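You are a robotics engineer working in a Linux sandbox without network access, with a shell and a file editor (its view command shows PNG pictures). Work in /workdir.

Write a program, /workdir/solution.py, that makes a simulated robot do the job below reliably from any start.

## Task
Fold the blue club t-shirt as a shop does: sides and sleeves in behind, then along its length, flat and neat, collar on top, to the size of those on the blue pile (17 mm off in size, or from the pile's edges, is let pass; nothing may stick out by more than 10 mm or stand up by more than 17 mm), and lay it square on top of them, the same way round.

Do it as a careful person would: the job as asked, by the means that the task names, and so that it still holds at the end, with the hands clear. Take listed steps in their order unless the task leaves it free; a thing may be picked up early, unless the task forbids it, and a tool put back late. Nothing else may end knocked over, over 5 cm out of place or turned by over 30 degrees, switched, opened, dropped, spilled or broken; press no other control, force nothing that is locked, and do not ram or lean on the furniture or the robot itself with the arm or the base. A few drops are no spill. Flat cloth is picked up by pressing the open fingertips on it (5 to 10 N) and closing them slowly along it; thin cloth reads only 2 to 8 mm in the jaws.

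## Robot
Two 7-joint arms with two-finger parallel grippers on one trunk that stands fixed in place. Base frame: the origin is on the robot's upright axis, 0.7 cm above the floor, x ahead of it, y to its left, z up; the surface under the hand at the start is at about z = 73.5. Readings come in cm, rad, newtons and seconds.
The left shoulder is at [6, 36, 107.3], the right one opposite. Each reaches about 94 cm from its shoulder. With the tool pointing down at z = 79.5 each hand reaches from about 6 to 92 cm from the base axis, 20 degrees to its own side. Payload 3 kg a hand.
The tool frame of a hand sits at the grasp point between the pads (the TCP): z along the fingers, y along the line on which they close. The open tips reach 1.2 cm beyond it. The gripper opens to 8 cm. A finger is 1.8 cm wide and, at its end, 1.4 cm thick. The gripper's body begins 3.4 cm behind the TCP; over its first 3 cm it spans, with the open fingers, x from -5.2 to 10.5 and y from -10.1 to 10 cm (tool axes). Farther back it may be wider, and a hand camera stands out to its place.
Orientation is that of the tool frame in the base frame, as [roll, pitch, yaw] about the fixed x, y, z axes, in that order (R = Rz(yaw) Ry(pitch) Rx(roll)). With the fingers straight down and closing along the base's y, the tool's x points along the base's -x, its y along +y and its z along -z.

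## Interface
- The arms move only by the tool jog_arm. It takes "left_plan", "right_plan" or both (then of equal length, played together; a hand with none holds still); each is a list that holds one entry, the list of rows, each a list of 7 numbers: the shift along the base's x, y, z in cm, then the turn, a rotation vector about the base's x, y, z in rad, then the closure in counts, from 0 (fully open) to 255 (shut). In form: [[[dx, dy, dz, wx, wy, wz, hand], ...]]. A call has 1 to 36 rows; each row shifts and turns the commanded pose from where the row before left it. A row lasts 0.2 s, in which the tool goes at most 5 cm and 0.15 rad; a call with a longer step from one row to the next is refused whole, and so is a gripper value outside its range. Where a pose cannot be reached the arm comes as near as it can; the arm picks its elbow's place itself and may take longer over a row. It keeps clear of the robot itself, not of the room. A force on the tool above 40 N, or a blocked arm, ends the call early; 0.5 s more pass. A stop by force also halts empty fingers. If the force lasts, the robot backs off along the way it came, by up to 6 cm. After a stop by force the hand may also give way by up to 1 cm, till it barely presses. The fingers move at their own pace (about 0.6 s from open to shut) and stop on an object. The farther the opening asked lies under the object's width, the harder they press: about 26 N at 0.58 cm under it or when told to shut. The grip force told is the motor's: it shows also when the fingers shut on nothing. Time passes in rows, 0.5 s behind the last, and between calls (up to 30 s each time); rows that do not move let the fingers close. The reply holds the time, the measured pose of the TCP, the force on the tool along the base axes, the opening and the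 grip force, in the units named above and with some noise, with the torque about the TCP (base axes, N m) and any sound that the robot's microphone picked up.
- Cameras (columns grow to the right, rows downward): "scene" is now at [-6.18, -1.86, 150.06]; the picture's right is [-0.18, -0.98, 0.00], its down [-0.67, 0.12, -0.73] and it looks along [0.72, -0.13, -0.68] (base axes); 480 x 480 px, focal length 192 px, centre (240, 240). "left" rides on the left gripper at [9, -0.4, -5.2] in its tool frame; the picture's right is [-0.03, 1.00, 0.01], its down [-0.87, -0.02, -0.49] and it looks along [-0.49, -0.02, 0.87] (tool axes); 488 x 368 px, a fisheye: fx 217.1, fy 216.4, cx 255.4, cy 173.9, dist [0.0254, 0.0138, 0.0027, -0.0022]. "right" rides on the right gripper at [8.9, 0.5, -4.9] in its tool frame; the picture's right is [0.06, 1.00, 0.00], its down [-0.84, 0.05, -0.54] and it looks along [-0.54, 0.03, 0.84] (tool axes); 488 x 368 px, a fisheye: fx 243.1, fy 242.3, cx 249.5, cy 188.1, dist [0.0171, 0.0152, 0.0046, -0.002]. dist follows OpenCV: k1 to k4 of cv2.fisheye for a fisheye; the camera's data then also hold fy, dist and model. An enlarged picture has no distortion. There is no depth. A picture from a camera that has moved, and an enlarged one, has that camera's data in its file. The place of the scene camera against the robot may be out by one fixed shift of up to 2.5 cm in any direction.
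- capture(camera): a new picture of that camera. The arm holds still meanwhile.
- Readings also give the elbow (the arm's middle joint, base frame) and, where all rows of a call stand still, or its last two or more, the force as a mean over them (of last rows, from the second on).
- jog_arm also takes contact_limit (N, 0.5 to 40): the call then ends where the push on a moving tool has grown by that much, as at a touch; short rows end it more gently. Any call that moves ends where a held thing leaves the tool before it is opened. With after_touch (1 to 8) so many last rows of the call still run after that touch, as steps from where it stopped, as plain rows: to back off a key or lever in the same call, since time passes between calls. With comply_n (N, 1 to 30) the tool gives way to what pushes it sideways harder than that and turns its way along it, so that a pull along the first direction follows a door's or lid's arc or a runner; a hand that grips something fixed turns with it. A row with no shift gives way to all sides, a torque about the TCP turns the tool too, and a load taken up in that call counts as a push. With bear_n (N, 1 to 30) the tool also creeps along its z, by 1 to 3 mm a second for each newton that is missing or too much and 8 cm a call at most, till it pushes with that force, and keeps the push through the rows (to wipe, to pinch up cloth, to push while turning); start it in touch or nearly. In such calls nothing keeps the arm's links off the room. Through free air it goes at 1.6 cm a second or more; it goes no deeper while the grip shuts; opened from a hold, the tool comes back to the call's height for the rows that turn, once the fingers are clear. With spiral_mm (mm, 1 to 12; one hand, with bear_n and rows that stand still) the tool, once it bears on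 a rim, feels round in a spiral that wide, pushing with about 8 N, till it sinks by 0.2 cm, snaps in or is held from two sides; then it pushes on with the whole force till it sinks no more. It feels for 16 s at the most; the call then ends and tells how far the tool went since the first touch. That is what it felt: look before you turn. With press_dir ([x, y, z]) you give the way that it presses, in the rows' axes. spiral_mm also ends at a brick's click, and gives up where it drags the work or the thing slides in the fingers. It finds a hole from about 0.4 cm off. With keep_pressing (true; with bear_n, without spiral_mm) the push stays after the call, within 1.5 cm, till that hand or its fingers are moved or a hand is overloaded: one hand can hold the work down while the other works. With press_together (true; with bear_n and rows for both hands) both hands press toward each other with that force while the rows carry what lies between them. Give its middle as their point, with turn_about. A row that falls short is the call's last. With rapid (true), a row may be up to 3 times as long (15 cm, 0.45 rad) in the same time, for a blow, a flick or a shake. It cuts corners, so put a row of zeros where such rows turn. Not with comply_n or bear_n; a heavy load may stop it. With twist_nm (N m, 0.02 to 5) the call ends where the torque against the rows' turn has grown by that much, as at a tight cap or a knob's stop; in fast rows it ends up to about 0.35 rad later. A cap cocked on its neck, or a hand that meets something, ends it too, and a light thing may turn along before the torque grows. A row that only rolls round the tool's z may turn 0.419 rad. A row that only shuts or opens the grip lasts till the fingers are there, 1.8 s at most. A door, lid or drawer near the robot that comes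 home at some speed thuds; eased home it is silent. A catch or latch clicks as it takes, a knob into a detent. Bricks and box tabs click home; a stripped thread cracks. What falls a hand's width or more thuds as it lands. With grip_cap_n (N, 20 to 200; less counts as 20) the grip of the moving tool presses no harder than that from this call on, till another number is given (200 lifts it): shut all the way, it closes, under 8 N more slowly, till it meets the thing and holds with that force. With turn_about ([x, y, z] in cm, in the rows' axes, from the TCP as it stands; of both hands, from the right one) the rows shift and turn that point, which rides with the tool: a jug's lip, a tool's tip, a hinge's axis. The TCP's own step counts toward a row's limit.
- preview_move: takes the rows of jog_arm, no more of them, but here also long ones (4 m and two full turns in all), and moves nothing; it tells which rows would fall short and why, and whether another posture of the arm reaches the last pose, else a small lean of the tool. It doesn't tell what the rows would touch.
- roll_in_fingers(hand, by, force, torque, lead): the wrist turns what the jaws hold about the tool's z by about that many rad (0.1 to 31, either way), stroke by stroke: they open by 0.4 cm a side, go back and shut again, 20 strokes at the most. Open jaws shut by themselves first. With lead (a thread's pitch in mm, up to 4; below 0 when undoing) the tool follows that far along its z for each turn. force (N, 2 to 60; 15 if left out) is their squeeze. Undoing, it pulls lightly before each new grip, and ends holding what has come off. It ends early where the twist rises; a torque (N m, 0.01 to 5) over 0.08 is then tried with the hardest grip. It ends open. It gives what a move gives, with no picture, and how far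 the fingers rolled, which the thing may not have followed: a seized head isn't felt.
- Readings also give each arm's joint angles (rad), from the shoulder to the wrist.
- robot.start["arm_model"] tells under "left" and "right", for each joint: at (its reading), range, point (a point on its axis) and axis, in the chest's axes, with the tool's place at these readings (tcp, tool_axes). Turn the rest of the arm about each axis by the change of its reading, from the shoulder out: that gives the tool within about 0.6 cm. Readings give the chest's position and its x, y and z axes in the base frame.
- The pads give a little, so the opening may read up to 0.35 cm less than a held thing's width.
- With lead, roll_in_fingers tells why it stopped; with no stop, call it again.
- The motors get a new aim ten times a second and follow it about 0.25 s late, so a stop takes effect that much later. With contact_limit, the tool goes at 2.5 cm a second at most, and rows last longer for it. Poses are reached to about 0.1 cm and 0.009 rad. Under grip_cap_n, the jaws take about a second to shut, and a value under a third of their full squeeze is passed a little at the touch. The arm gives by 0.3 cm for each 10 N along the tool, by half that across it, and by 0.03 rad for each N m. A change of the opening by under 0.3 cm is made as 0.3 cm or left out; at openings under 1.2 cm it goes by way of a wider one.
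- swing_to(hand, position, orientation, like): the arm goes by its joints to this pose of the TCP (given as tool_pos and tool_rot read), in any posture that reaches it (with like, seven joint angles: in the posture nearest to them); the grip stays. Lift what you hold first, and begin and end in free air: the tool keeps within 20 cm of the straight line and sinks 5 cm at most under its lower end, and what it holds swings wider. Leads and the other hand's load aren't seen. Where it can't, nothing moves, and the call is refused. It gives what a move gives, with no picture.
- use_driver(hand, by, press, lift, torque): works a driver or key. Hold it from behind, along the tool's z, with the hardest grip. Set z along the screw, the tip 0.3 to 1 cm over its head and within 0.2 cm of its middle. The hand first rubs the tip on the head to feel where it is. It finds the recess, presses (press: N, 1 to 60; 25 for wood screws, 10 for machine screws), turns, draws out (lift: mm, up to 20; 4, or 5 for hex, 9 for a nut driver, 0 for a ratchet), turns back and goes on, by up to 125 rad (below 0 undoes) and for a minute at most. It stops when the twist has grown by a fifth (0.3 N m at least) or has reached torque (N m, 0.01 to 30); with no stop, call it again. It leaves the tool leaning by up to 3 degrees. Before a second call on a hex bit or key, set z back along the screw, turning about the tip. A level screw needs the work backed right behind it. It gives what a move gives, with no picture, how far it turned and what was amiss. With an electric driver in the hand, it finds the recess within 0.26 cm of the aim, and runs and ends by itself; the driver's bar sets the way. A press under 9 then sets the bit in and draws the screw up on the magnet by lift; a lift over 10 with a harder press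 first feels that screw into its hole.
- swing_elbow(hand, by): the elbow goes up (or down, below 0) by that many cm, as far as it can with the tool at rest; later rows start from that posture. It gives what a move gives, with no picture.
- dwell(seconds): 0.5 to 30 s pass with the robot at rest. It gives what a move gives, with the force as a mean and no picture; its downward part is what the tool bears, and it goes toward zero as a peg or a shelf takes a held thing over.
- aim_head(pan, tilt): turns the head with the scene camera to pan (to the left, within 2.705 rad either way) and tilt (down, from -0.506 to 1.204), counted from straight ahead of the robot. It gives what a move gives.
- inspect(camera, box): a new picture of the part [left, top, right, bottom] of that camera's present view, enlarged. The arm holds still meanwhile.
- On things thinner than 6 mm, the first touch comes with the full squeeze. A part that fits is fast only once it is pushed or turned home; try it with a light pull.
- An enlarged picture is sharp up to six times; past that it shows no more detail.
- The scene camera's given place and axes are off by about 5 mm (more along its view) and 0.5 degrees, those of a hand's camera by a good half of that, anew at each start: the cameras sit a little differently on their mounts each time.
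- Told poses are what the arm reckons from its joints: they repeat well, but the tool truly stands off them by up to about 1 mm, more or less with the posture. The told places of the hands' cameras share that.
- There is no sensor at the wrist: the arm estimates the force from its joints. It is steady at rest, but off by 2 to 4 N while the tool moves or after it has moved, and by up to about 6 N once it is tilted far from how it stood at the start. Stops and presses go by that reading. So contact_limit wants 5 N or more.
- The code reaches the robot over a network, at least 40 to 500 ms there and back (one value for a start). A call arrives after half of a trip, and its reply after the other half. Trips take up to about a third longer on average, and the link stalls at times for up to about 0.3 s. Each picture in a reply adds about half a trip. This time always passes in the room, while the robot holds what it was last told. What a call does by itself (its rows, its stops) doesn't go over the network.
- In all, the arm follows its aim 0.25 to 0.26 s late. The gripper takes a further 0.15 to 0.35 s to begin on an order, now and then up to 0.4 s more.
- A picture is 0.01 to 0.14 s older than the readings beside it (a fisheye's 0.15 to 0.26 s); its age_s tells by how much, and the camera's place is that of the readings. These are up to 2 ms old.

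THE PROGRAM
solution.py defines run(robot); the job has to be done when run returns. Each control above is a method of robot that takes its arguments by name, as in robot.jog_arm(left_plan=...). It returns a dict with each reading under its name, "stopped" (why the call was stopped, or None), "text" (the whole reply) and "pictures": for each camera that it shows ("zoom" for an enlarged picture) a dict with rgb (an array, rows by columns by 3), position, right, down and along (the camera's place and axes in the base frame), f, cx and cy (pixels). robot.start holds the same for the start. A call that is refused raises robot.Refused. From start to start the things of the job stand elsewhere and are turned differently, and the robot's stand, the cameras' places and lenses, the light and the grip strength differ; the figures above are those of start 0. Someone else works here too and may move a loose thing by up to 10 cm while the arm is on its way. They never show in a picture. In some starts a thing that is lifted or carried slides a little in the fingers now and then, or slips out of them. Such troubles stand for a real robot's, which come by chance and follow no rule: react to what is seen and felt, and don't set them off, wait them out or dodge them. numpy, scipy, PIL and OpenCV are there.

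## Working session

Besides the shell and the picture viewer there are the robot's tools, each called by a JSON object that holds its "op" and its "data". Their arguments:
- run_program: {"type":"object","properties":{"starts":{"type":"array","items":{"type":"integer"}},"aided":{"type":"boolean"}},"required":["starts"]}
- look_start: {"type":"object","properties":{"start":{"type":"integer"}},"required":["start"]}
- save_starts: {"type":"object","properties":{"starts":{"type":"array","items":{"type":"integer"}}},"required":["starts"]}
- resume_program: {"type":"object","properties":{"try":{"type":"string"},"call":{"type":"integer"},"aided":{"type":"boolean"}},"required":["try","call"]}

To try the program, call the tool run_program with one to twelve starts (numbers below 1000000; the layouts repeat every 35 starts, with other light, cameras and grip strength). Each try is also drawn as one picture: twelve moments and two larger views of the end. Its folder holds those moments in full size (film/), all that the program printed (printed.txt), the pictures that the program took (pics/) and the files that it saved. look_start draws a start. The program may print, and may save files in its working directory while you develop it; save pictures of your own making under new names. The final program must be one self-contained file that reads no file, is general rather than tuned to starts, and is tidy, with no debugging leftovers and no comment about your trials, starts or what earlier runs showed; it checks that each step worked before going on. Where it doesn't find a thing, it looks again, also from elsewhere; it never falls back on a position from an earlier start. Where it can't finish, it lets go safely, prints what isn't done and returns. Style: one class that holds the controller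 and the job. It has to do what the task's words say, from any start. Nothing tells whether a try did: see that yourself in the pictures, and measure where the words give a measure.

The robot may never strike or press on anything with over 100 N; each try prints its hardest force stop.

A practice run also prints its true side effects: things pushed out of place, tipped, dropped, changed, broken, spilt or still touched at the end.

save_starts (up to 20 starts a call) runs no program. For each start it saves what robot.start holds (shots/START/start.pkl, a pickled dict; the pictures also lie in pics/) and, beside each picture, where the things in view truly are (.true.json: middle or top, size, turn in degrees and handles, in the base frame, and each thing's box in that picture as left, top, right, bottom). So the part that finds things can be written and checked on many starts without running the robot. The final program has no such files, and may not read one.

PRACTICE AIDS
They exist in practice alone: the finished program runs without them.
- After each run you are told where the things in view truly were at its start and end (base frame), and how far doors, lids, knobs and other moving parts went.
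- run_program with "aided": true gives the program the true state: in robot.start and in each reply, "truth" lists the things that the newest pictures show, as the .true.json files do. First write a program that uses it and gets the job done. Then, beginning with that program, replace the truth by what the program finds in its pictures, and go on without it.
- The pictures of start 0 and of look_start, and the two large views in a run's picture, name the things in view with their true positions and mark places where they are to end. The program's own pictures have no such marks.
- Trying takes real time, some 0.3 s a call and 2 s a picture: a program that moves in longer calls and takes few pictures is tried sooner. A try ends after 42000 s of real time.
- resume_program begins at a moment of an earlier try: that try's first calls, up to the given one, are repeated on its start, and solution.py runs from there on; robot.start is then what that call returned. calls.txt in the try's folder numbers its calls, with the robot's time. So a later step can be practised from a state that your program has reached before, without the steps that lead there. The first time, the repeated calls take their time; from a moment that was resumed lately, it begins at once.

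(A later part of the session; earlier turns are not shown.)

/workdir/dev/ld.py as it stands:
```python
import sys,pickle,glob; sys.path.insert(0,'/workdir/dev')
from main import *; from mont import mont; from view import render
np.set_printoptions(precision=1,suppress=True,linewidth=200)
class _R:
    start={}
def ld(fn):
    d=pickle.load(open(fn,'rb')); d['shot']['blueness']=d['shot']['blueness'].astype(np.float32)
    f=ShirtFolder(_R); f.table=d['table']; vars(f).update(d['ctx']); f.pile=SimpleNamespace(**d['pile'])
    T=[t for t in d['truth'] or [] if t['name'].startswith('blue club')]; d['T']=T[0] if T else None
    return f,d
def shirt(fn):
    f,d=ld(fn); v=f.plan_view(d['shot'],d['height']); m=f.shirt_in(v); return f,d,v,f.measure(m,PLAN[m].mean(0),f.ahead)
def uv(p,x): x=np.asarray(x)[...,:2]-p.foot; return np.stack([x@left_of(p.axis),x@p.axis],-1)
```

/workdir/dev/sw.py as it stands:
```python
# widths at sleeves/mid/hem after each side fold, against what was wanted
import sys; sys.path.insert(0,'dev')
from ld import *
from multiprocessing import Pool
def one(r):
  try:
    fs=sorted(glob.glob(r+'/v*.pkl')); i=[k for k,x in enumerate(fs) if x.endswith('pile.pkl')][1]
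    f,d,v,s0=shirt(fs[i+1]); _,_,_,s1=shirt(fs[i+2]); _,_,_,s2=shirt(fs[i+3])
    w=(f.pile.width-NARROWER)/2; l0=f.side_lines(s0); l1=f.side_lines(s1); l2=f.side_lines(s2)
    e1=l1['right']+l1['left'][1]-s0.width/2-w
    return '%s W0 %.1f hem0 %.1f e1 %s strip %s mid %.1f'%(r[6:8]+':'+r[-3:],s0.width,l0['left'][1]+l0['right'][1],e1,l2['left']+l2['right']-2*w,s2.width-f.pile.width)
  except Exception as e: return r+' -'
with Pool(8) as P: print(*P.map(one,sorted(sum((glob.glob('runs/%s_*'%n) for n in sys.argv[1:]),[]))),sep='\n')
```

```bash
cd /workdir && sed -n 860,1380p dev/main.py
```

```text
    def pick(self, view, shirt, hand):
        """Takes a tip, with `hand` if it can: the one that stands out most, and later the others."""
        tips = sorted(self.tips(shirt.mask, 6),
                      key=lambda tip: np.mean(np.linalg.norm(PLAN[shirt.mask] - tip.point, axis=1) < 11))
        for tip in np.roll(tips, -self.picks):
            point = tip.point - self.inset(1.8) * tip.out
            for taker in (hand, OTHER[hand]):
                if self.in_reach(taker, point) and SIDE[taker] * self.leftward(point) > -12:
                    self.rest([OTHER[taker]])
                    self.raise_elbows([taker])
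                    self.pinch({taker: self.grip(taker, point, tip.out) + [0, 0, 0.3, 0, 0, 0]}, 5, view)
                    self.picks += 1
                    return
        raise RuntimeError("no part of the shirt is in reach")

    def pair(self, ahead, height, span, camera):
        """Both hands side by side, no farther ahead than they reach.

        `camera` is how far their cameras turn outward from ahead.
        """
        poses = {hand: self.pose(hand, self.spot(ahead, SIDE[hand] * span / 2), height,
                                 heading(bearing(self.ahead) + SIDE[hand] * camera)) for hand in HANDS}
        while not all(self.reaches(hand, self.leant(hand, pose)) for hand, pose in poses.items()):
            for pose in poses.values():
                pose[:2] -= 0.2 * self.ahead
        return poses

    def span(self):
        return np.linalg.norm(self.tool("left")[0] - self.tool("right")[0])

    def draw_out(self, hand):
        """Lets the shirt hang from one hand, then trails its lowest corners out on the table."""
        other, side = OTHER[hand], SIDE[hand]
        outward = side * left_of(self.ahead)
        away = self.rest_pose(other)
        watching = self.pose(other, self.spot(16, -10 * side), 24, -outward)

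        def hanging(left, height):
            return self.pose(hand, self.spot(16, left * side), height, outward)

        start = self.now(hand)
        start[2] = max(start[2], 18)
        self.move({hand: start, other: away}, {hand: hanging(-12, 54), other: away})
        self.move({hand: hanging(-5, 48), other: away}, {hand: hanging(10, 37), other: away},
                  {hand: hanging(30, 22), other: watching})

    def pinch_far_corner(self, hand):
        """The free hand takes one of the farthest trailing corners.

        Behind a sleeve trail a corner of the hem and, away from the robot, the other sleeve.
        """
        other, held = OTHER[hand], self.now(hand)[:2]
        mask = self.shirt_in(self.plan_view(self.picture(other), 0.8))
        trail = -SIDE[hand] * left_of(self.ahead)
        tips = [tip for tip in ([] if mask is None else self.tips(mask, 3, 0.44))
                if (tip.point - held) @ trail > 18 and self.in_reach(other, tip.point)]
        if not tips:
            self.let_go()
            raise RuntimeError("no trailing corner was seen")
        reach = max(np.linalg.norm(tip.point - held) for tip in tips)
        tip = max((tip for tip in tips if np.linalg.norm(tip.point - held) > reach - 5.5),
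                  key=lambda tip: tip.point @ self.ahead)
        self.pinch({other: self.grip(other, tip.point - self.inset(1.1) * tip.out, tip.out + trail)}, 3.5)

    def lay_hanging_side_out(self):
        """Lets the shirt hang from both hands and lays its lower side toward the robot."""
        span = self.span() - 0.5
        self.move(self.lifted(5), *(self.pair(ahead, height, span, np.pi / 2) for ahead, height
                                    in ((14, 42), (-2, 41), (8, 34), (35, 14), (33, 4))))
        self.release(HANDS)
        self.lays.append(-1)
        self.shirt_at = self.spot(22, 0)

    def hem_corner(self, shirt, side, inset):
        """A place to pinch at a corner of the hem, on the table even if the hem overhangs."""
        corner = self.extreme(shirt, side, -1, self.inset(inset))
        return corner + max(0, self.near + 0.8 - corner @ self.ahead) * shirt.axis

    def flip(self, view, shirt):
        """Takes each corner of the hem with the other side's hand, which turns the shirt over."""
        first, second = HANDS if self.origin[1] < 0 else HANDS[::-1]
        side = SIDE[first]
        outward = side * left_of(shirt.axis)
        self.rest([second])
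        self.pinch({first: self.grip(first, self.hem_corner(shirt, -side, 1.6), shirt.axis)}, 3.3, view)
        self.move(self.lifted(5, [first]),
                  {first: self.pose(first, self.place(shirt, 0, 6), 17, shirt.axis)},
                  {first: self.pose(first, self.place(shirt, 22 * side, 14), 9, shirt.axis + outward,
                                    -0.3 * (shirt.axis + outward))}, step=4)
        self.pinch({second: self.grip(second, self.hem_corner(shirt, side, 1.6), -shirt.axis - outward)}, 3.3)
        self.lay_away(self.draw_taut(HEM_SPAN, np.pi), np.pi)

    def draw_taut(self, most, camera):
        """Draws the hands apart till the cloth is taut or they are `most` apart; gives the span."""
        if self.span() > most - 2:
            return self.span()
        self.move(self.lifted(5), self.pair(20, 36, max(self.span(), 21), camera))
        taut = self.move(self.pair(20, 36, most, camera), step=0.3, contact_limit=5)
        return self.span() - (1.5 if taut else 0)

    def lay_away(self, span, camera):
        """Lets the shirt hang from both hands and lays its lower side away from the robot.

        The hem, known by its width, may end up over the table's edge to keep the shoulders in reach.
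        """
        end = min(3, EASY_REACH - 37 - self.origin @ self.ahead) if abs(span - HEM_SPAN) < 3.5 else 3
        self.move(self.lifted(5), self.pair(20, 36, span, camera), self.pair(end + 45, 45, span, camera))
        self.move(*(self.pair(end + ahead, height, span, camera) for ahead, height
                    in ((44, 42.5), (38, 39), (23, 24), (8, 8), (0, 2.2))), step=4)
        self.release(HANDS)
        self.lays.append(1)
        self.shirt_at = self.spot(end + 22, 0)

    def lay_toward(self, span, camera, drop=39):
        """Lets the shirt hang by `drop` from both hands and draws it flat from the table's edge."""
        self.move(self.lifted(6), self.pair(18, drop - 1, span, camera), self.pair(8, drop + 6, span, camera))
        self.move(*(self.pair(ahead, height, span, camera) for ahead, height
                    in ((-4, drop + 2), (4, drop - 5), (drop - 5.5, 7), (drop, 2.6))), step=4)
        self.release(HANDS)
        self.lays.append(-1)
        self.shirt_at = self.spot(22, 0)

    def lay_by_shoulders(self, view, shirt):
        """Hangs the shirt from its shoulders and draws it flat onto the table, hem first."""
        half = 0.43 * shirt.width
        tops = dict(zip(HANDS, self.ends(shirt, [half, -half])[1]))
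        points = {hand: self.place(shirt, SIDE[hand] * half, tops[hand] - self.inset(1.3)) for hand in HANDS}
        if self.misses > 2 or not all(self.in_reach(hand, points[hand]) for hand in HANDS):
            grips = {hand: self.grip(hand, self.hem_corner(shirt, SIDE[hand], 1.6), -shirt.axis)
                     for hand in HANDS}
            self.move(self.on_own_sides(grips))
            self.pinch(grips, 3.3, view)
            self.lay_away(self.draw_taut(HEM_SPAN, np.pi), np.pi)
            return
        self.pinch({hand: self.grip(hand, points[hand], heading(bearing(shirt.axis) + 0.35 * SIDE[hand]))
                    for hand in HANDS}, 3.2, view)
        self.lay_toward(self.span(), 0.35, 1.24 * shirt.width)

    def slide(self, view, shirt, offset):
        """Draws the shirt sideways to this offset under one hand's fingertips, and straightens it.

        This rolls the trailing sleeve out from under itself. Either hand has its camera on the
        right, away from the things on the mat.
        """
        hand = "left" if offset > self.offset(shirt) else "right"
        straight = bearing(0.7 * self.ahead + 0.3 * unit(self.spot(22, 0)))
        turn = np.clip(straight - bearing(shirt.axis), -0.1, 0.1)
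        axis = heading(bearing(shirt.axis) + turn)
        goal = SimpleNamespace(axis=axis, foot=self.spot(29.7 + self.slack(shirt), offset) - 30 * axis)
        u, v = SIDE[hand] * shirt.width / 2, 0.53 * shirt.length
        square = bearing(shirt.axis) + np.pi / 2
        yaw = min(square, self.easy_yaw(hand, self.place(shirt, u, v)) + WRIST_RANGE)
        u -= SIDE[hand] * (1.3 + 4.7 * np.sin(square - yaw))
        while not self.reaches(hand, np.r_[self.place(shirt, u, v), 1.2, yaw, 0, 0]) and v > 8:
            v -= 0.5
        self.drag(hand, view, np.r_[self.place(shirt, u, v), 1.8, yaw, 0, 0],
                  self.place(goal, u, v) - self.place(shirt, u, v), turn)
        self.shirt_at = self.place(goal, 0, 22)

    @staticmethod
    def slack(shirt):
        """How much of the shirt's length is taken up by a ridge across the body."""
        return max(1.35 * shirt.width - shirt.length, 0)

    def tug(self, view, shirt):
        """Draws the hem toward the robot, which takes out the slack."""
        self.drag("right", view, self.grip("right", self.place(shirt, 0, 6), shirt.axis),
                  -self.slack(shirt) * shirt.axis, 0)

    def drag(self, hand, view, start, shift, turn):
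        """Draws cloth over the table under one hand's open fingertips."""
        self.move({OTHER[hand]: self.rest_pose(OTHER[hand]), **self.raised({hand: start}, 9)})
        self.press({hand: start}, 8, view, 7)
        self.move({hand: self.now(hand) + [*shift, 0, turn, 0, 0]}, step=1.2, bear_n=7)
        self.move(self.lifted(6, [hand]))

    # ----------------------------------------------------------------- folding

    @staticmethod
    def arc(starts, goals, rise):
        """Waypoints on half an ellipse; with a rise of 1 it is half a circle."""
        arc = []
        for angle in np.linspace(0, np.pi, 9):
            arc.append({})
            for hand in starts:
                change = goals[hand] - starts[hand]
                arc[-1][hand] = starts[hand] + change * (1 - np.cos(angle)) / 2
                arc[-1][hand][2] += rise * np.linalg.norm(change[:2]) / 2 * np.sin(angle)
        return arc

    def turn_over(self, arc, opening):
        """Carries pinched cloth over and lets go; after a slip it is laid back."""
        try:
            self.move(*arc, step=4)
        except RuntimeError:
            here = self.lifted(0)
            done = np.argmin([sum(np.linalg.norm((poses[hand] - here[hand])[:3]) for hand in HANDS)
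                              for poses in arc])
            self.move(*arc[done::-1], step=4)
            self.release(HANDS, opening, rise=4)
            raise
        self.release(HANDS, opening, 1.5 * unit((arc[-1]["left"] - arc[0]["left"])[:2]), rise=4.5)

    def on_own_sides(self, poses):
        """These poses raised and moved sideways, so that the arms can pass each other."""
        clear = {}
        for hand, pose in poses.items():
            aside = max(0, 18 - SIDE[hand] * self.leftward(pose[:2])) * SIDE[hand] * left_of(self.ahead)
            ahead = max(0, 40 - (pose[:2] - SHOULDER[hand][:2]) @ self.ahead) * self.ahead
            clear[hand] = np.r_[pose[:2] + aside + ahead, 14, pose[3], 0, 0]
        return clear

    def parting(self, poses):
        """Waypoints on which the hands leave for their own sides: the second one low and first."""
        first, second = poses
        clear = self.on_own_sides(poses)
        return self.raised({first: poses[first], second: clear[second]}, 6, -3), clear

    def fold(self, ways, opening, view):
        """Makes a fold in the first of the ways, each its grips and arc, that the arms can go."""
        for grips, arc in ways:
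            above = self.raised(arc[-1], 4.5)
            if self.feasible(self.on_own_sides(grips), self.raised(grips, 9, 4), grips, *arc,
                             above, *self.parting(above)):
                break
        self.move(self.on_own_sides(grips))
        try:
            self.pinch(grips, opening, view)
            self.turn_over(arc, opening)
        finally:
            self.move(*self.parting(self.lifted(0, grips)))

    def fold_side(self, far, view, shirt, lines):
        """Folds in the side of the hand `far`: it takes the sleeve, the other hand the hem.

        `lines` tells how far from the middle the fold lies at the sleeve and at the hem. The
        hand at the hem ducks as much as it must to pass under the other arm.
        """
        near, side = OTHER[far], SIDE[far]
        outward = side * left_of(shirt.axis)
        sleeve = self.extreme(shirt, side, 0.5) - self.inset(1.2) * unit(outward + 0.45 * shirt.axis)
        ways = []
        for splay, duck, tilts in ((0, 0, (0.3, 0.3)), (0, 0.35, (0, 0.3)), (1, 0.35, (0, 0.15))):
            away = unit(shirt.axis + splay * outward)
            grips = {far: self.grip(far, sleeve, shirt.axis),
                     near: self.pose(near, self.hem_corner(shirt, side, 1.3), 1.8, -away, duck * away)}
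            goals = {}
            for (hand, grip), line, tilt in zip(grips.items(), lines + FOLD_LOSS, tilts):
                flap = (grip[:2] - shirt.foot) @ outward - line
                goals[hand] = grip + [*(-2 * flap * outward), 0.8, 0, *(tilt * outward)]
                while hand == far and not self.in_reach(hand, goals[hand][:2]):
                    goals[hand][:2] -= 0.2 * shirt.axis
                if not self.reaches(hand, goals[hand]):
                    goals[hand] = self.grip(hand, goals[hand][:2], -heading(grip[3])) + [0, 0, 1, 0, 0, 0]
            ways.append((grips, self.arc(grips, goals, 0.85)))
        self.fold(ways, 2.8, view)
        self.wipe_cuff(far, goals[far][:2] - 2 * shirt.axis, outward)

    def wipe_cuff(self, hand, cuff, outward):
        """Lays flat the cuff that the pinch has left standing, so that the sleeves overlap."""
        end = self.raised({hand: self.grip(hand, cuff - 4.5 * outward, outward)}, CUFF_CLEARANCE[hand])
        start = {hand: end[hand] + [*(9.5 * outward), 0, 0, 0, 0]}
        self.move(self.raised(start, 6))
        try:
            self.move(start, end, step=1.5)
        finally:
            self.move(self.lifted(6, [hand]), self.on_own_sides(end))

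    def side_lines(self, shirt):
        """How far each side lies from the middle, at the sleeves and at the hem."""
        top, hem = (self.borders(shirt.mask, shirt.foot, shirt.axis, stations * shirt.length)
                    for stations in (np.linspace(0.62, 0.85, 9), np.linspace(0.05, 0.25, 9)))
        return {hand: np.array([np.median(top[hand]), np.median(hem[hand])]) for hand in HANDS}

    def fold_sides(self):
        """Folds both sides in to the pile's width, a little narrower toward the hem."""
        view, shirt = self.look_at_shirt()
        half = shirt.width / 2
        wanted, error = (self.pile.width - NARROWER) / 2, np.zeros(2)
        for hand in ("right", "left"):
            width = shirt.width
            for _ in range(4):
                lines = self.side_lines(shirt)
                target = lines[hand][1] - half + wanted
                if hand == "left":
                    error = lines["right"] + target - 2 * wanted
                if np.abs(error).max() > 2.5:
                    raise RuntimeError("a side fold came out crooked")
                try:
                    self.fold_side(hand, view, shirt, target - 0.7 * error)
                except RuntimeError as setback:
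                    print(f"The side fold had a setback: {setback}.")
                view, shirt = self.look_at_shirt()
                if shirt.width < width - 2:
                    break
            else:
                raise RuntimeError("the sides could not be folded")

    def fold_length(self):
        """Folds the hem over to the collar, first drawing the strip near if need be.

        The hands lean apart, so that the forearms have room.
        """
        view, strip = self.look_at_shirt()
        if abs(strip.width - self.pile.width + NARROWER.mean()) > 1.8 or strip.length < 1.8 * self.pile.length:
            raise RuntimeError("the folded sides do not match the pile")
        landing = 2 * (strip.length - self.pile.length) - 2
        pull = max(0, self.place(strip, 0, landing) @ self.ahead - EASY_REACH)
        halves = self.borders(strip.mask, strip.foot, strip.axis, [2, 3, 4])
        aside = self.middle_line(strip, np.linspace(0.78, 0.88, 9) * strip.length)
        ways = []
        for inward, forward in ((0.15, 0.13), (0, 0), (0.3, 0)):
            grips, starts, goals = {}, {}, {}
            for hand in HANDS:
                outward = SIDE[hand] * left_of(strip.axis)
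                u = SIDE[hand] * max(np.median(halves[hand]) - 1.8, 6)
                hem = max(self.ends(strip, [u])[0][0], self.near + 1.5 - self.place(strip, u, 0) @ self.ahead)
                grips[hand] = self.pose(hand, self.place(strip, u, hem + self.inset(0.7)), 2.2, outward,
                                        forward * strip.axis - inward * outward)
                starts[hand] = grips[hand] + [*(-pull * strip.axis), 0.5, 0, 0, 0]
                goals[hand] = self.pose(hand, self.place(strip, u + aside, landing - pull - hem), 3.7, outward,
                                        -0.3 * outward - 0.25 * strip.axis)
            ways.append((grips, self.arc(starts, goals, 0.73)))
        self.fold(ways, 3.6, view)
        self.shirt_at = self.place(strip, 0, strip.length - pull - 9)

    # ---------------------------------------------------------------- stacking

    def carry_to_pile(self):
        """Lifts the folded shirt by its fold and lays it on the pile, collar first, front up."""
        self.look_at_pile()
        view, parcel = self.look_at_shirt(1.5)
        pile = self.pile
        if abs(parcel.width - pile.width) > 2.4 or abs(parcel.length - pile.length) > 4:
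            raise RuntimeError("the folded shirt does not match the pile")
        quarter = min((np.pi / 2, -np.pi / 2), key=lambda turn: max(
            abs(bearing(parcel.axis) + turn - self.easy_yaw("right", parcel.foot)),
            abs(bearing(pile.axis) - turn - self.easy_yaw("right", pile.foot))))
        yaw = bearing(parcel.axis) + quarter
        middle = self.middle_line(parcel, np.arange(2, 8))
        self.pinch({"right": np.r_[self.place(parcel, middle, 3.5), 2.8, yaw, 0.22 * parcel.axis]},
                   8, view, force=10, bear_n=12)

        def over_pile(v, height, lean=0.0):
            return {"right": np.r_[self.place(pile, 0, v), pile.height + height,
                                   bearing(pile.axis) - quarter, lean * pile.axis]}

        drop, lean = pile.length - 4, 0.35 - 0.15 * max(0, pile.axis @ left_of(self.ahead))
        self.move(*({"right": np.r_[self.place(parcel, 0, v), height, yaw, 0, 0]}
                    for v, height in ((5.5, 11), (13, 20), (13, pile.height + drop + 5))),
                  over_pile(drop + 7, drop + 5), step=4)
        self.follow_pile()
        self.move(over_pile(drop + 6.6, drop + 0.6), over_pile(drop + 0.6, drop - 1.9), over_pile(11.1, 9.1),
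                  over_pile(7.2, 4.6, lean / 2), over_pile(5.2, 1.9, lean), step=3)
        self.release(["right"], 4.8, -2 * pile.axis, rise=6)

    def follow_pile(self):
        """Goes by the pile's emblem, seen past the hanging shirt, if the pile has been moved."""
        pile, emblem = self.pile, self.moved_emblem(self.picture("right"))
        if emblem is not None:
            turn = heading(bearing(emblem.axis) - bearing(pile.emblem.axis))
            turn = np.array([turn, left_of(turn)])
            pile.centre, pile.foot = emblem.centre + ([pile.centre, pile.foot] - pile.emblem.centre) @ turn
            pile.axis, pile.emblem = pile.axis @ turn, emblem

    def over_stack(self, xy, height):
        """The right hand this far over the pile's top, with its fingers across the pile."""
        pose = self.pose("right", self.pile.centre, 0, -self.pile.axis)
        return {"right": np.r_[xy, self.pile.height + height, pose[3], 0, 0]}

    def smooth(self, strokes):
        """Strokes lengthwise pleats out of the shirt on the pile by opening the fingers on it."""
        self.travel(self.over_stack(self.pile.centre, 14))
        for u, v in strokes:
            spot = self.place(self.pile, u, v)
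            self.set_opening(["right"], 2.5)
            self.move(*(self.over_stack(spot, height) for height in (8, 8, 8, 4, 2.1)))
            self.release(["right"], 8, rise=6)

    def pat(self):
        """Presses the folds down lightly with the open fingertips."""
        self.set_opening(["right"], 8)
        self.travel(self.over_stack(self.pile.centre, 14))
        self.move(*(self.over_stack(self.place(self.pile, u, v), height)
                    for u, v in PATS for height in (6.5, 2.8, 1.9, 1.9, 6.5)))

    def nip(self, xy, height):
        """Pinches a little of the cloth that lies on the pile, this far over its top."""
        self.travel(self.over_stack(xy, height + 12))
        for opening, depth in ((2.5, 0.6), (4, 1.1), (5.5, 1.6)):
            self.set_opening(["right"], opening)
            self.move(*(self.over_stack(xy, height + by) for by in (6, 1, -depth)))
            self.set_opening(["right"], 0)
            self.stand(["right"])
            if self.holds("right"):
                return
        raise RuntimeError("the shirt on the pile could not be pinched")

    def tweak(self, edge, height):
        """Draws an edge of the shirt outward by a small pinch, near the end that needs it most."""
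        start = np.average(edge.ends, axis=0, weights=np.maximum(edge.pulls, 0)) - 2 * edge.out
        end = start + (edge.pulls.max() + GIVE) * edge.out
        self.nip(start, height)
        with suppress(RuntimeError):
            self.move(self.over_stack(start, height + 1.2), self.over_stack(end, height + 1.2),
                      self.over_stack(end, height + 0.4), step=0.7)
        self.release(["right"], 5, rise=6)

    def pile_relief(self):
        """A picture from above the pile, the heights around it, and where they peak."""
        shot, heights = self.relief(self.pile.centre, 0, self.pile.height + 9)
        return shot, heights, PLAN[self.patches(heights > heights.max() - 0.05, 0)[0]].mean(axis=0)

    def edges(self, mask, axis, length, width):
        """The shirt's two edges along an axis of the pile.

        Each has a place near either end, how far it overhangs there, and how far it should go out.
        """
        centre, stations = self.pile.centre, np.outer([-1, 1], np.linspace(0.19, 0.35, 9)) * length
        reaches = [list(self.borders(mask, centre, axis, end).values()) for end in stations]
        reaches = np.percentile(reaches, 70, axis=2).T
        overhangs = reaches - width / 2 - 0.2
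        pulls = np.maximum((overhangs[::-1] - overhangs) / 2, -overhangs - 0.3)
        return [SimpleNamespace(out=out, overhangs=overhangs[side], pulls=pulls[side],
                                ends=centre + np.outer(stations[:, -1], axis) + np.outer(reaches[side], out))
                for side, out in enumerate((left_of(axis), -left_of(axis)))]

    def look_at_stack(self):
        """Measures how the shirt lies on the pile: its edges, its size and its bulge."""
        pile = self.pile
        shot, heights, _ = self.pile_relief()
        stack = self.folded_shirt(shot, self.height_at(heights, pile.centre, 8), pile.centre)
        if stack is None or stack.height < pile.height + 0.7 or stack.axis @ pile.axis < 0.8:
            raise RuntimeError("the shirt does not lie folded and front up on the pile")
        u, v = (PLAN - pile.foot) @ left_of(pile.axis), (PLAN - pile.foot) @ pile.axis
        over_pile = (np.abs(u) < pile.width / 2) & (v > 0)
        collar = (np.abs(u) < 0.4 * pile.width) & (v > 0.7 * pile.length)
        shirt = stack.mask & ((heights > pile.height + 0.9) | collar | ~over_pile)
        shirt = cv2.findNonZero(cv2.morphologyEx(np.uint8(shirt), cv2.MORPH_OPEN, disc(0.6)))
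        shirt = cv2.fillConvexPoly(np.zeros(heights.shape), cv2.convexHull(shirt), 1)
        stack.edges = (self.edges(shirt, pile.axis, pile.length, pile.width)
                       + self.edges(shirt, left_of(pile.axis), pile.width, pile.length))
        overhangs = np.array([edge.overhangs for edge in stack.edges])
        oversize = (overhangs[::2] + overhangs[1::2]).mean(axis=1)
        stack.error = max(np.abs(overhangs).max(), np.abs(oversize).max())
        stack.bulge = heights.max() - stack.height
        return stack

    def square_up(self):
        """Works the shirt till it lies flat and square on the pile, and checks that it does."""
        self.smooth(STROKES)
        side_strokes = SIDE_STROKES
        for rounds_left in (4, 3, 2, 1, 0):
            self.pat()
            stack = self.look_at_stack()
            edge = max(stack.edges, key=lambda edge: edge.pulls.max())
            pleated = stack.emblem.width < self.pile.emblem.width - 0.7
            if rounds_left and pleated and side_strokes:
                self.smooth(side_strokes)
                side_strokes = []
            elif rounds_left and edge.pulls.max() > 0.8:
                self.tweak(edge, stack.height - self.pile.height)
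            elif stack.bulge < 1.3:
                break
        if max(stack.error, stack.bulge) > TOLERANCE:
            raise RuntimeError("the shirt does not lie flat and square on the pile")

    def take_off_pile(self):
        """Picks the shirt up by its highest point, if it lies on the pile."""
        _, heights, peak = self.pile_relief()
        if heights.max() > self.pile.height + 1.4:
            self.nip(peak, heights.max() - self.pile.height)
            self.move(self.lifted(20, ["right"]), step=3)

    # ------------------------------------------------------------------ the job

    def persist(self, step, remedy=None):
        """Gives a step three tries."""
        for _ in range(2):
            try:
                return step()
            except RuntimeError as setback:
                print(f"Trying again: {setback}.")
                self.let_go()
                if remedy is not None:
                    remedy()
        return step()

    def fold_and_stack(self):
        self.spread()
        self.calibrate()
        self.look_at_pile()
        self.fold_sides()
        self.persist(self.fold_length)
        self.persist(self.carry_to_pile)
        self.square_up()

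    def run(self):
        try:
            self.survey()
            self.persist(self.fold_and_stack, self.take_off_pile)
            print("The shirt lies folded on the pile.")
        except RuntimeError as failure:
            print(f"Not done: {failure}.")
        if self.origin is not None:
            with suppress(RuntimeError):
                self.let_go()


def run(robot):
    ShirtFolder(robot).run()
```

```bash
cd /workdir; ls; ls dev; python3 dev/sw.py 065
```

```text
arm.txt
dev
log.txt
pics
runs
shots
solution.py
start0
b2.py
b64.txt
base0.py
base1.py
brief.py
build.sh
drop.py
ed.py
elb.py
ew.py
fin.py
fk.py
fl.py
ft.py
geo.py
hm.py
hook.py
hz.py
last.sh
lay.py
ld.py
logs.sh
main.py
main_021.py
main_031.py
main_039.py
main_042.py
main_046.py
main_048.py
main_049.py
main_050.py
main_052.py
main_053.py
main_054.py
main_055.py
main_057.py
main_065.py
mont.py
ov.py
p.py
pc.py
q3.py
repinch.py
res.py
rl.py
sk.py
sl.py
sv.py
sw.py
t1.py
t10.py
t11.py
t2.py
t3.py
t4.py
t5.py
t6.py
t7.py
t8.py
t9.py
tab.py
tv.py
unused.py
view.py
watch.txt
z.py
zm.py
zs.sh
65:143 W0 31.4 hem0 31.4 e1 [-0.6  0.3] strip [0.1 1. ] mid -0.9
65:164 W0 31.7 hem0 31.6 e1 [0.4 1. ] strip [0.  0.4] mid -1.2
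65:175 W0 31.8 hem0 31.9 e1 [-0.6 -0.7] strip [ 0.2 -0.2] mid -2.2
65:176 W0 31.1 hem0 31.1 e1 [-0.1  0.5] strip [0.5 1.7] mid -0.4
65:177 W0 32.1 hem0 32.3 e1 [-0.6  0. ] strip [0.6 1.6] mid -0.6
65:178 W0 31.5 hem0 31.3 e1 [-1.5 -0.8] strip [0.6 0.6] mid -1.1
65:179 W0 31.8 hem0 31.8 e1 [-1.1 -0.4] strip [0.4 0.2] mid -1.4
65:180 W0 31.5 hem0 31.9 e1 [-0.7  0.4] strip [0.9 2. ] mid -0.2
65:181 W0 31.6 hem0 31.5 e1 [-2.  -0.7] strip [-2.5 -0.3] mid -2.5
65:182 W0 31.1 hem0 31.0 e1 [-1.3 -1.4] strip [0.7 0.5] mid -1.0
65:183 W0 31.8 hem0 31.9 e1 [-0.2  0.5] strip [0.5 0.7] mid -1.1
65:184 W0 31.7 hem0 31.7 e1 [-1.2 -0.1] strip [-1.  1.] mid -1.1
```

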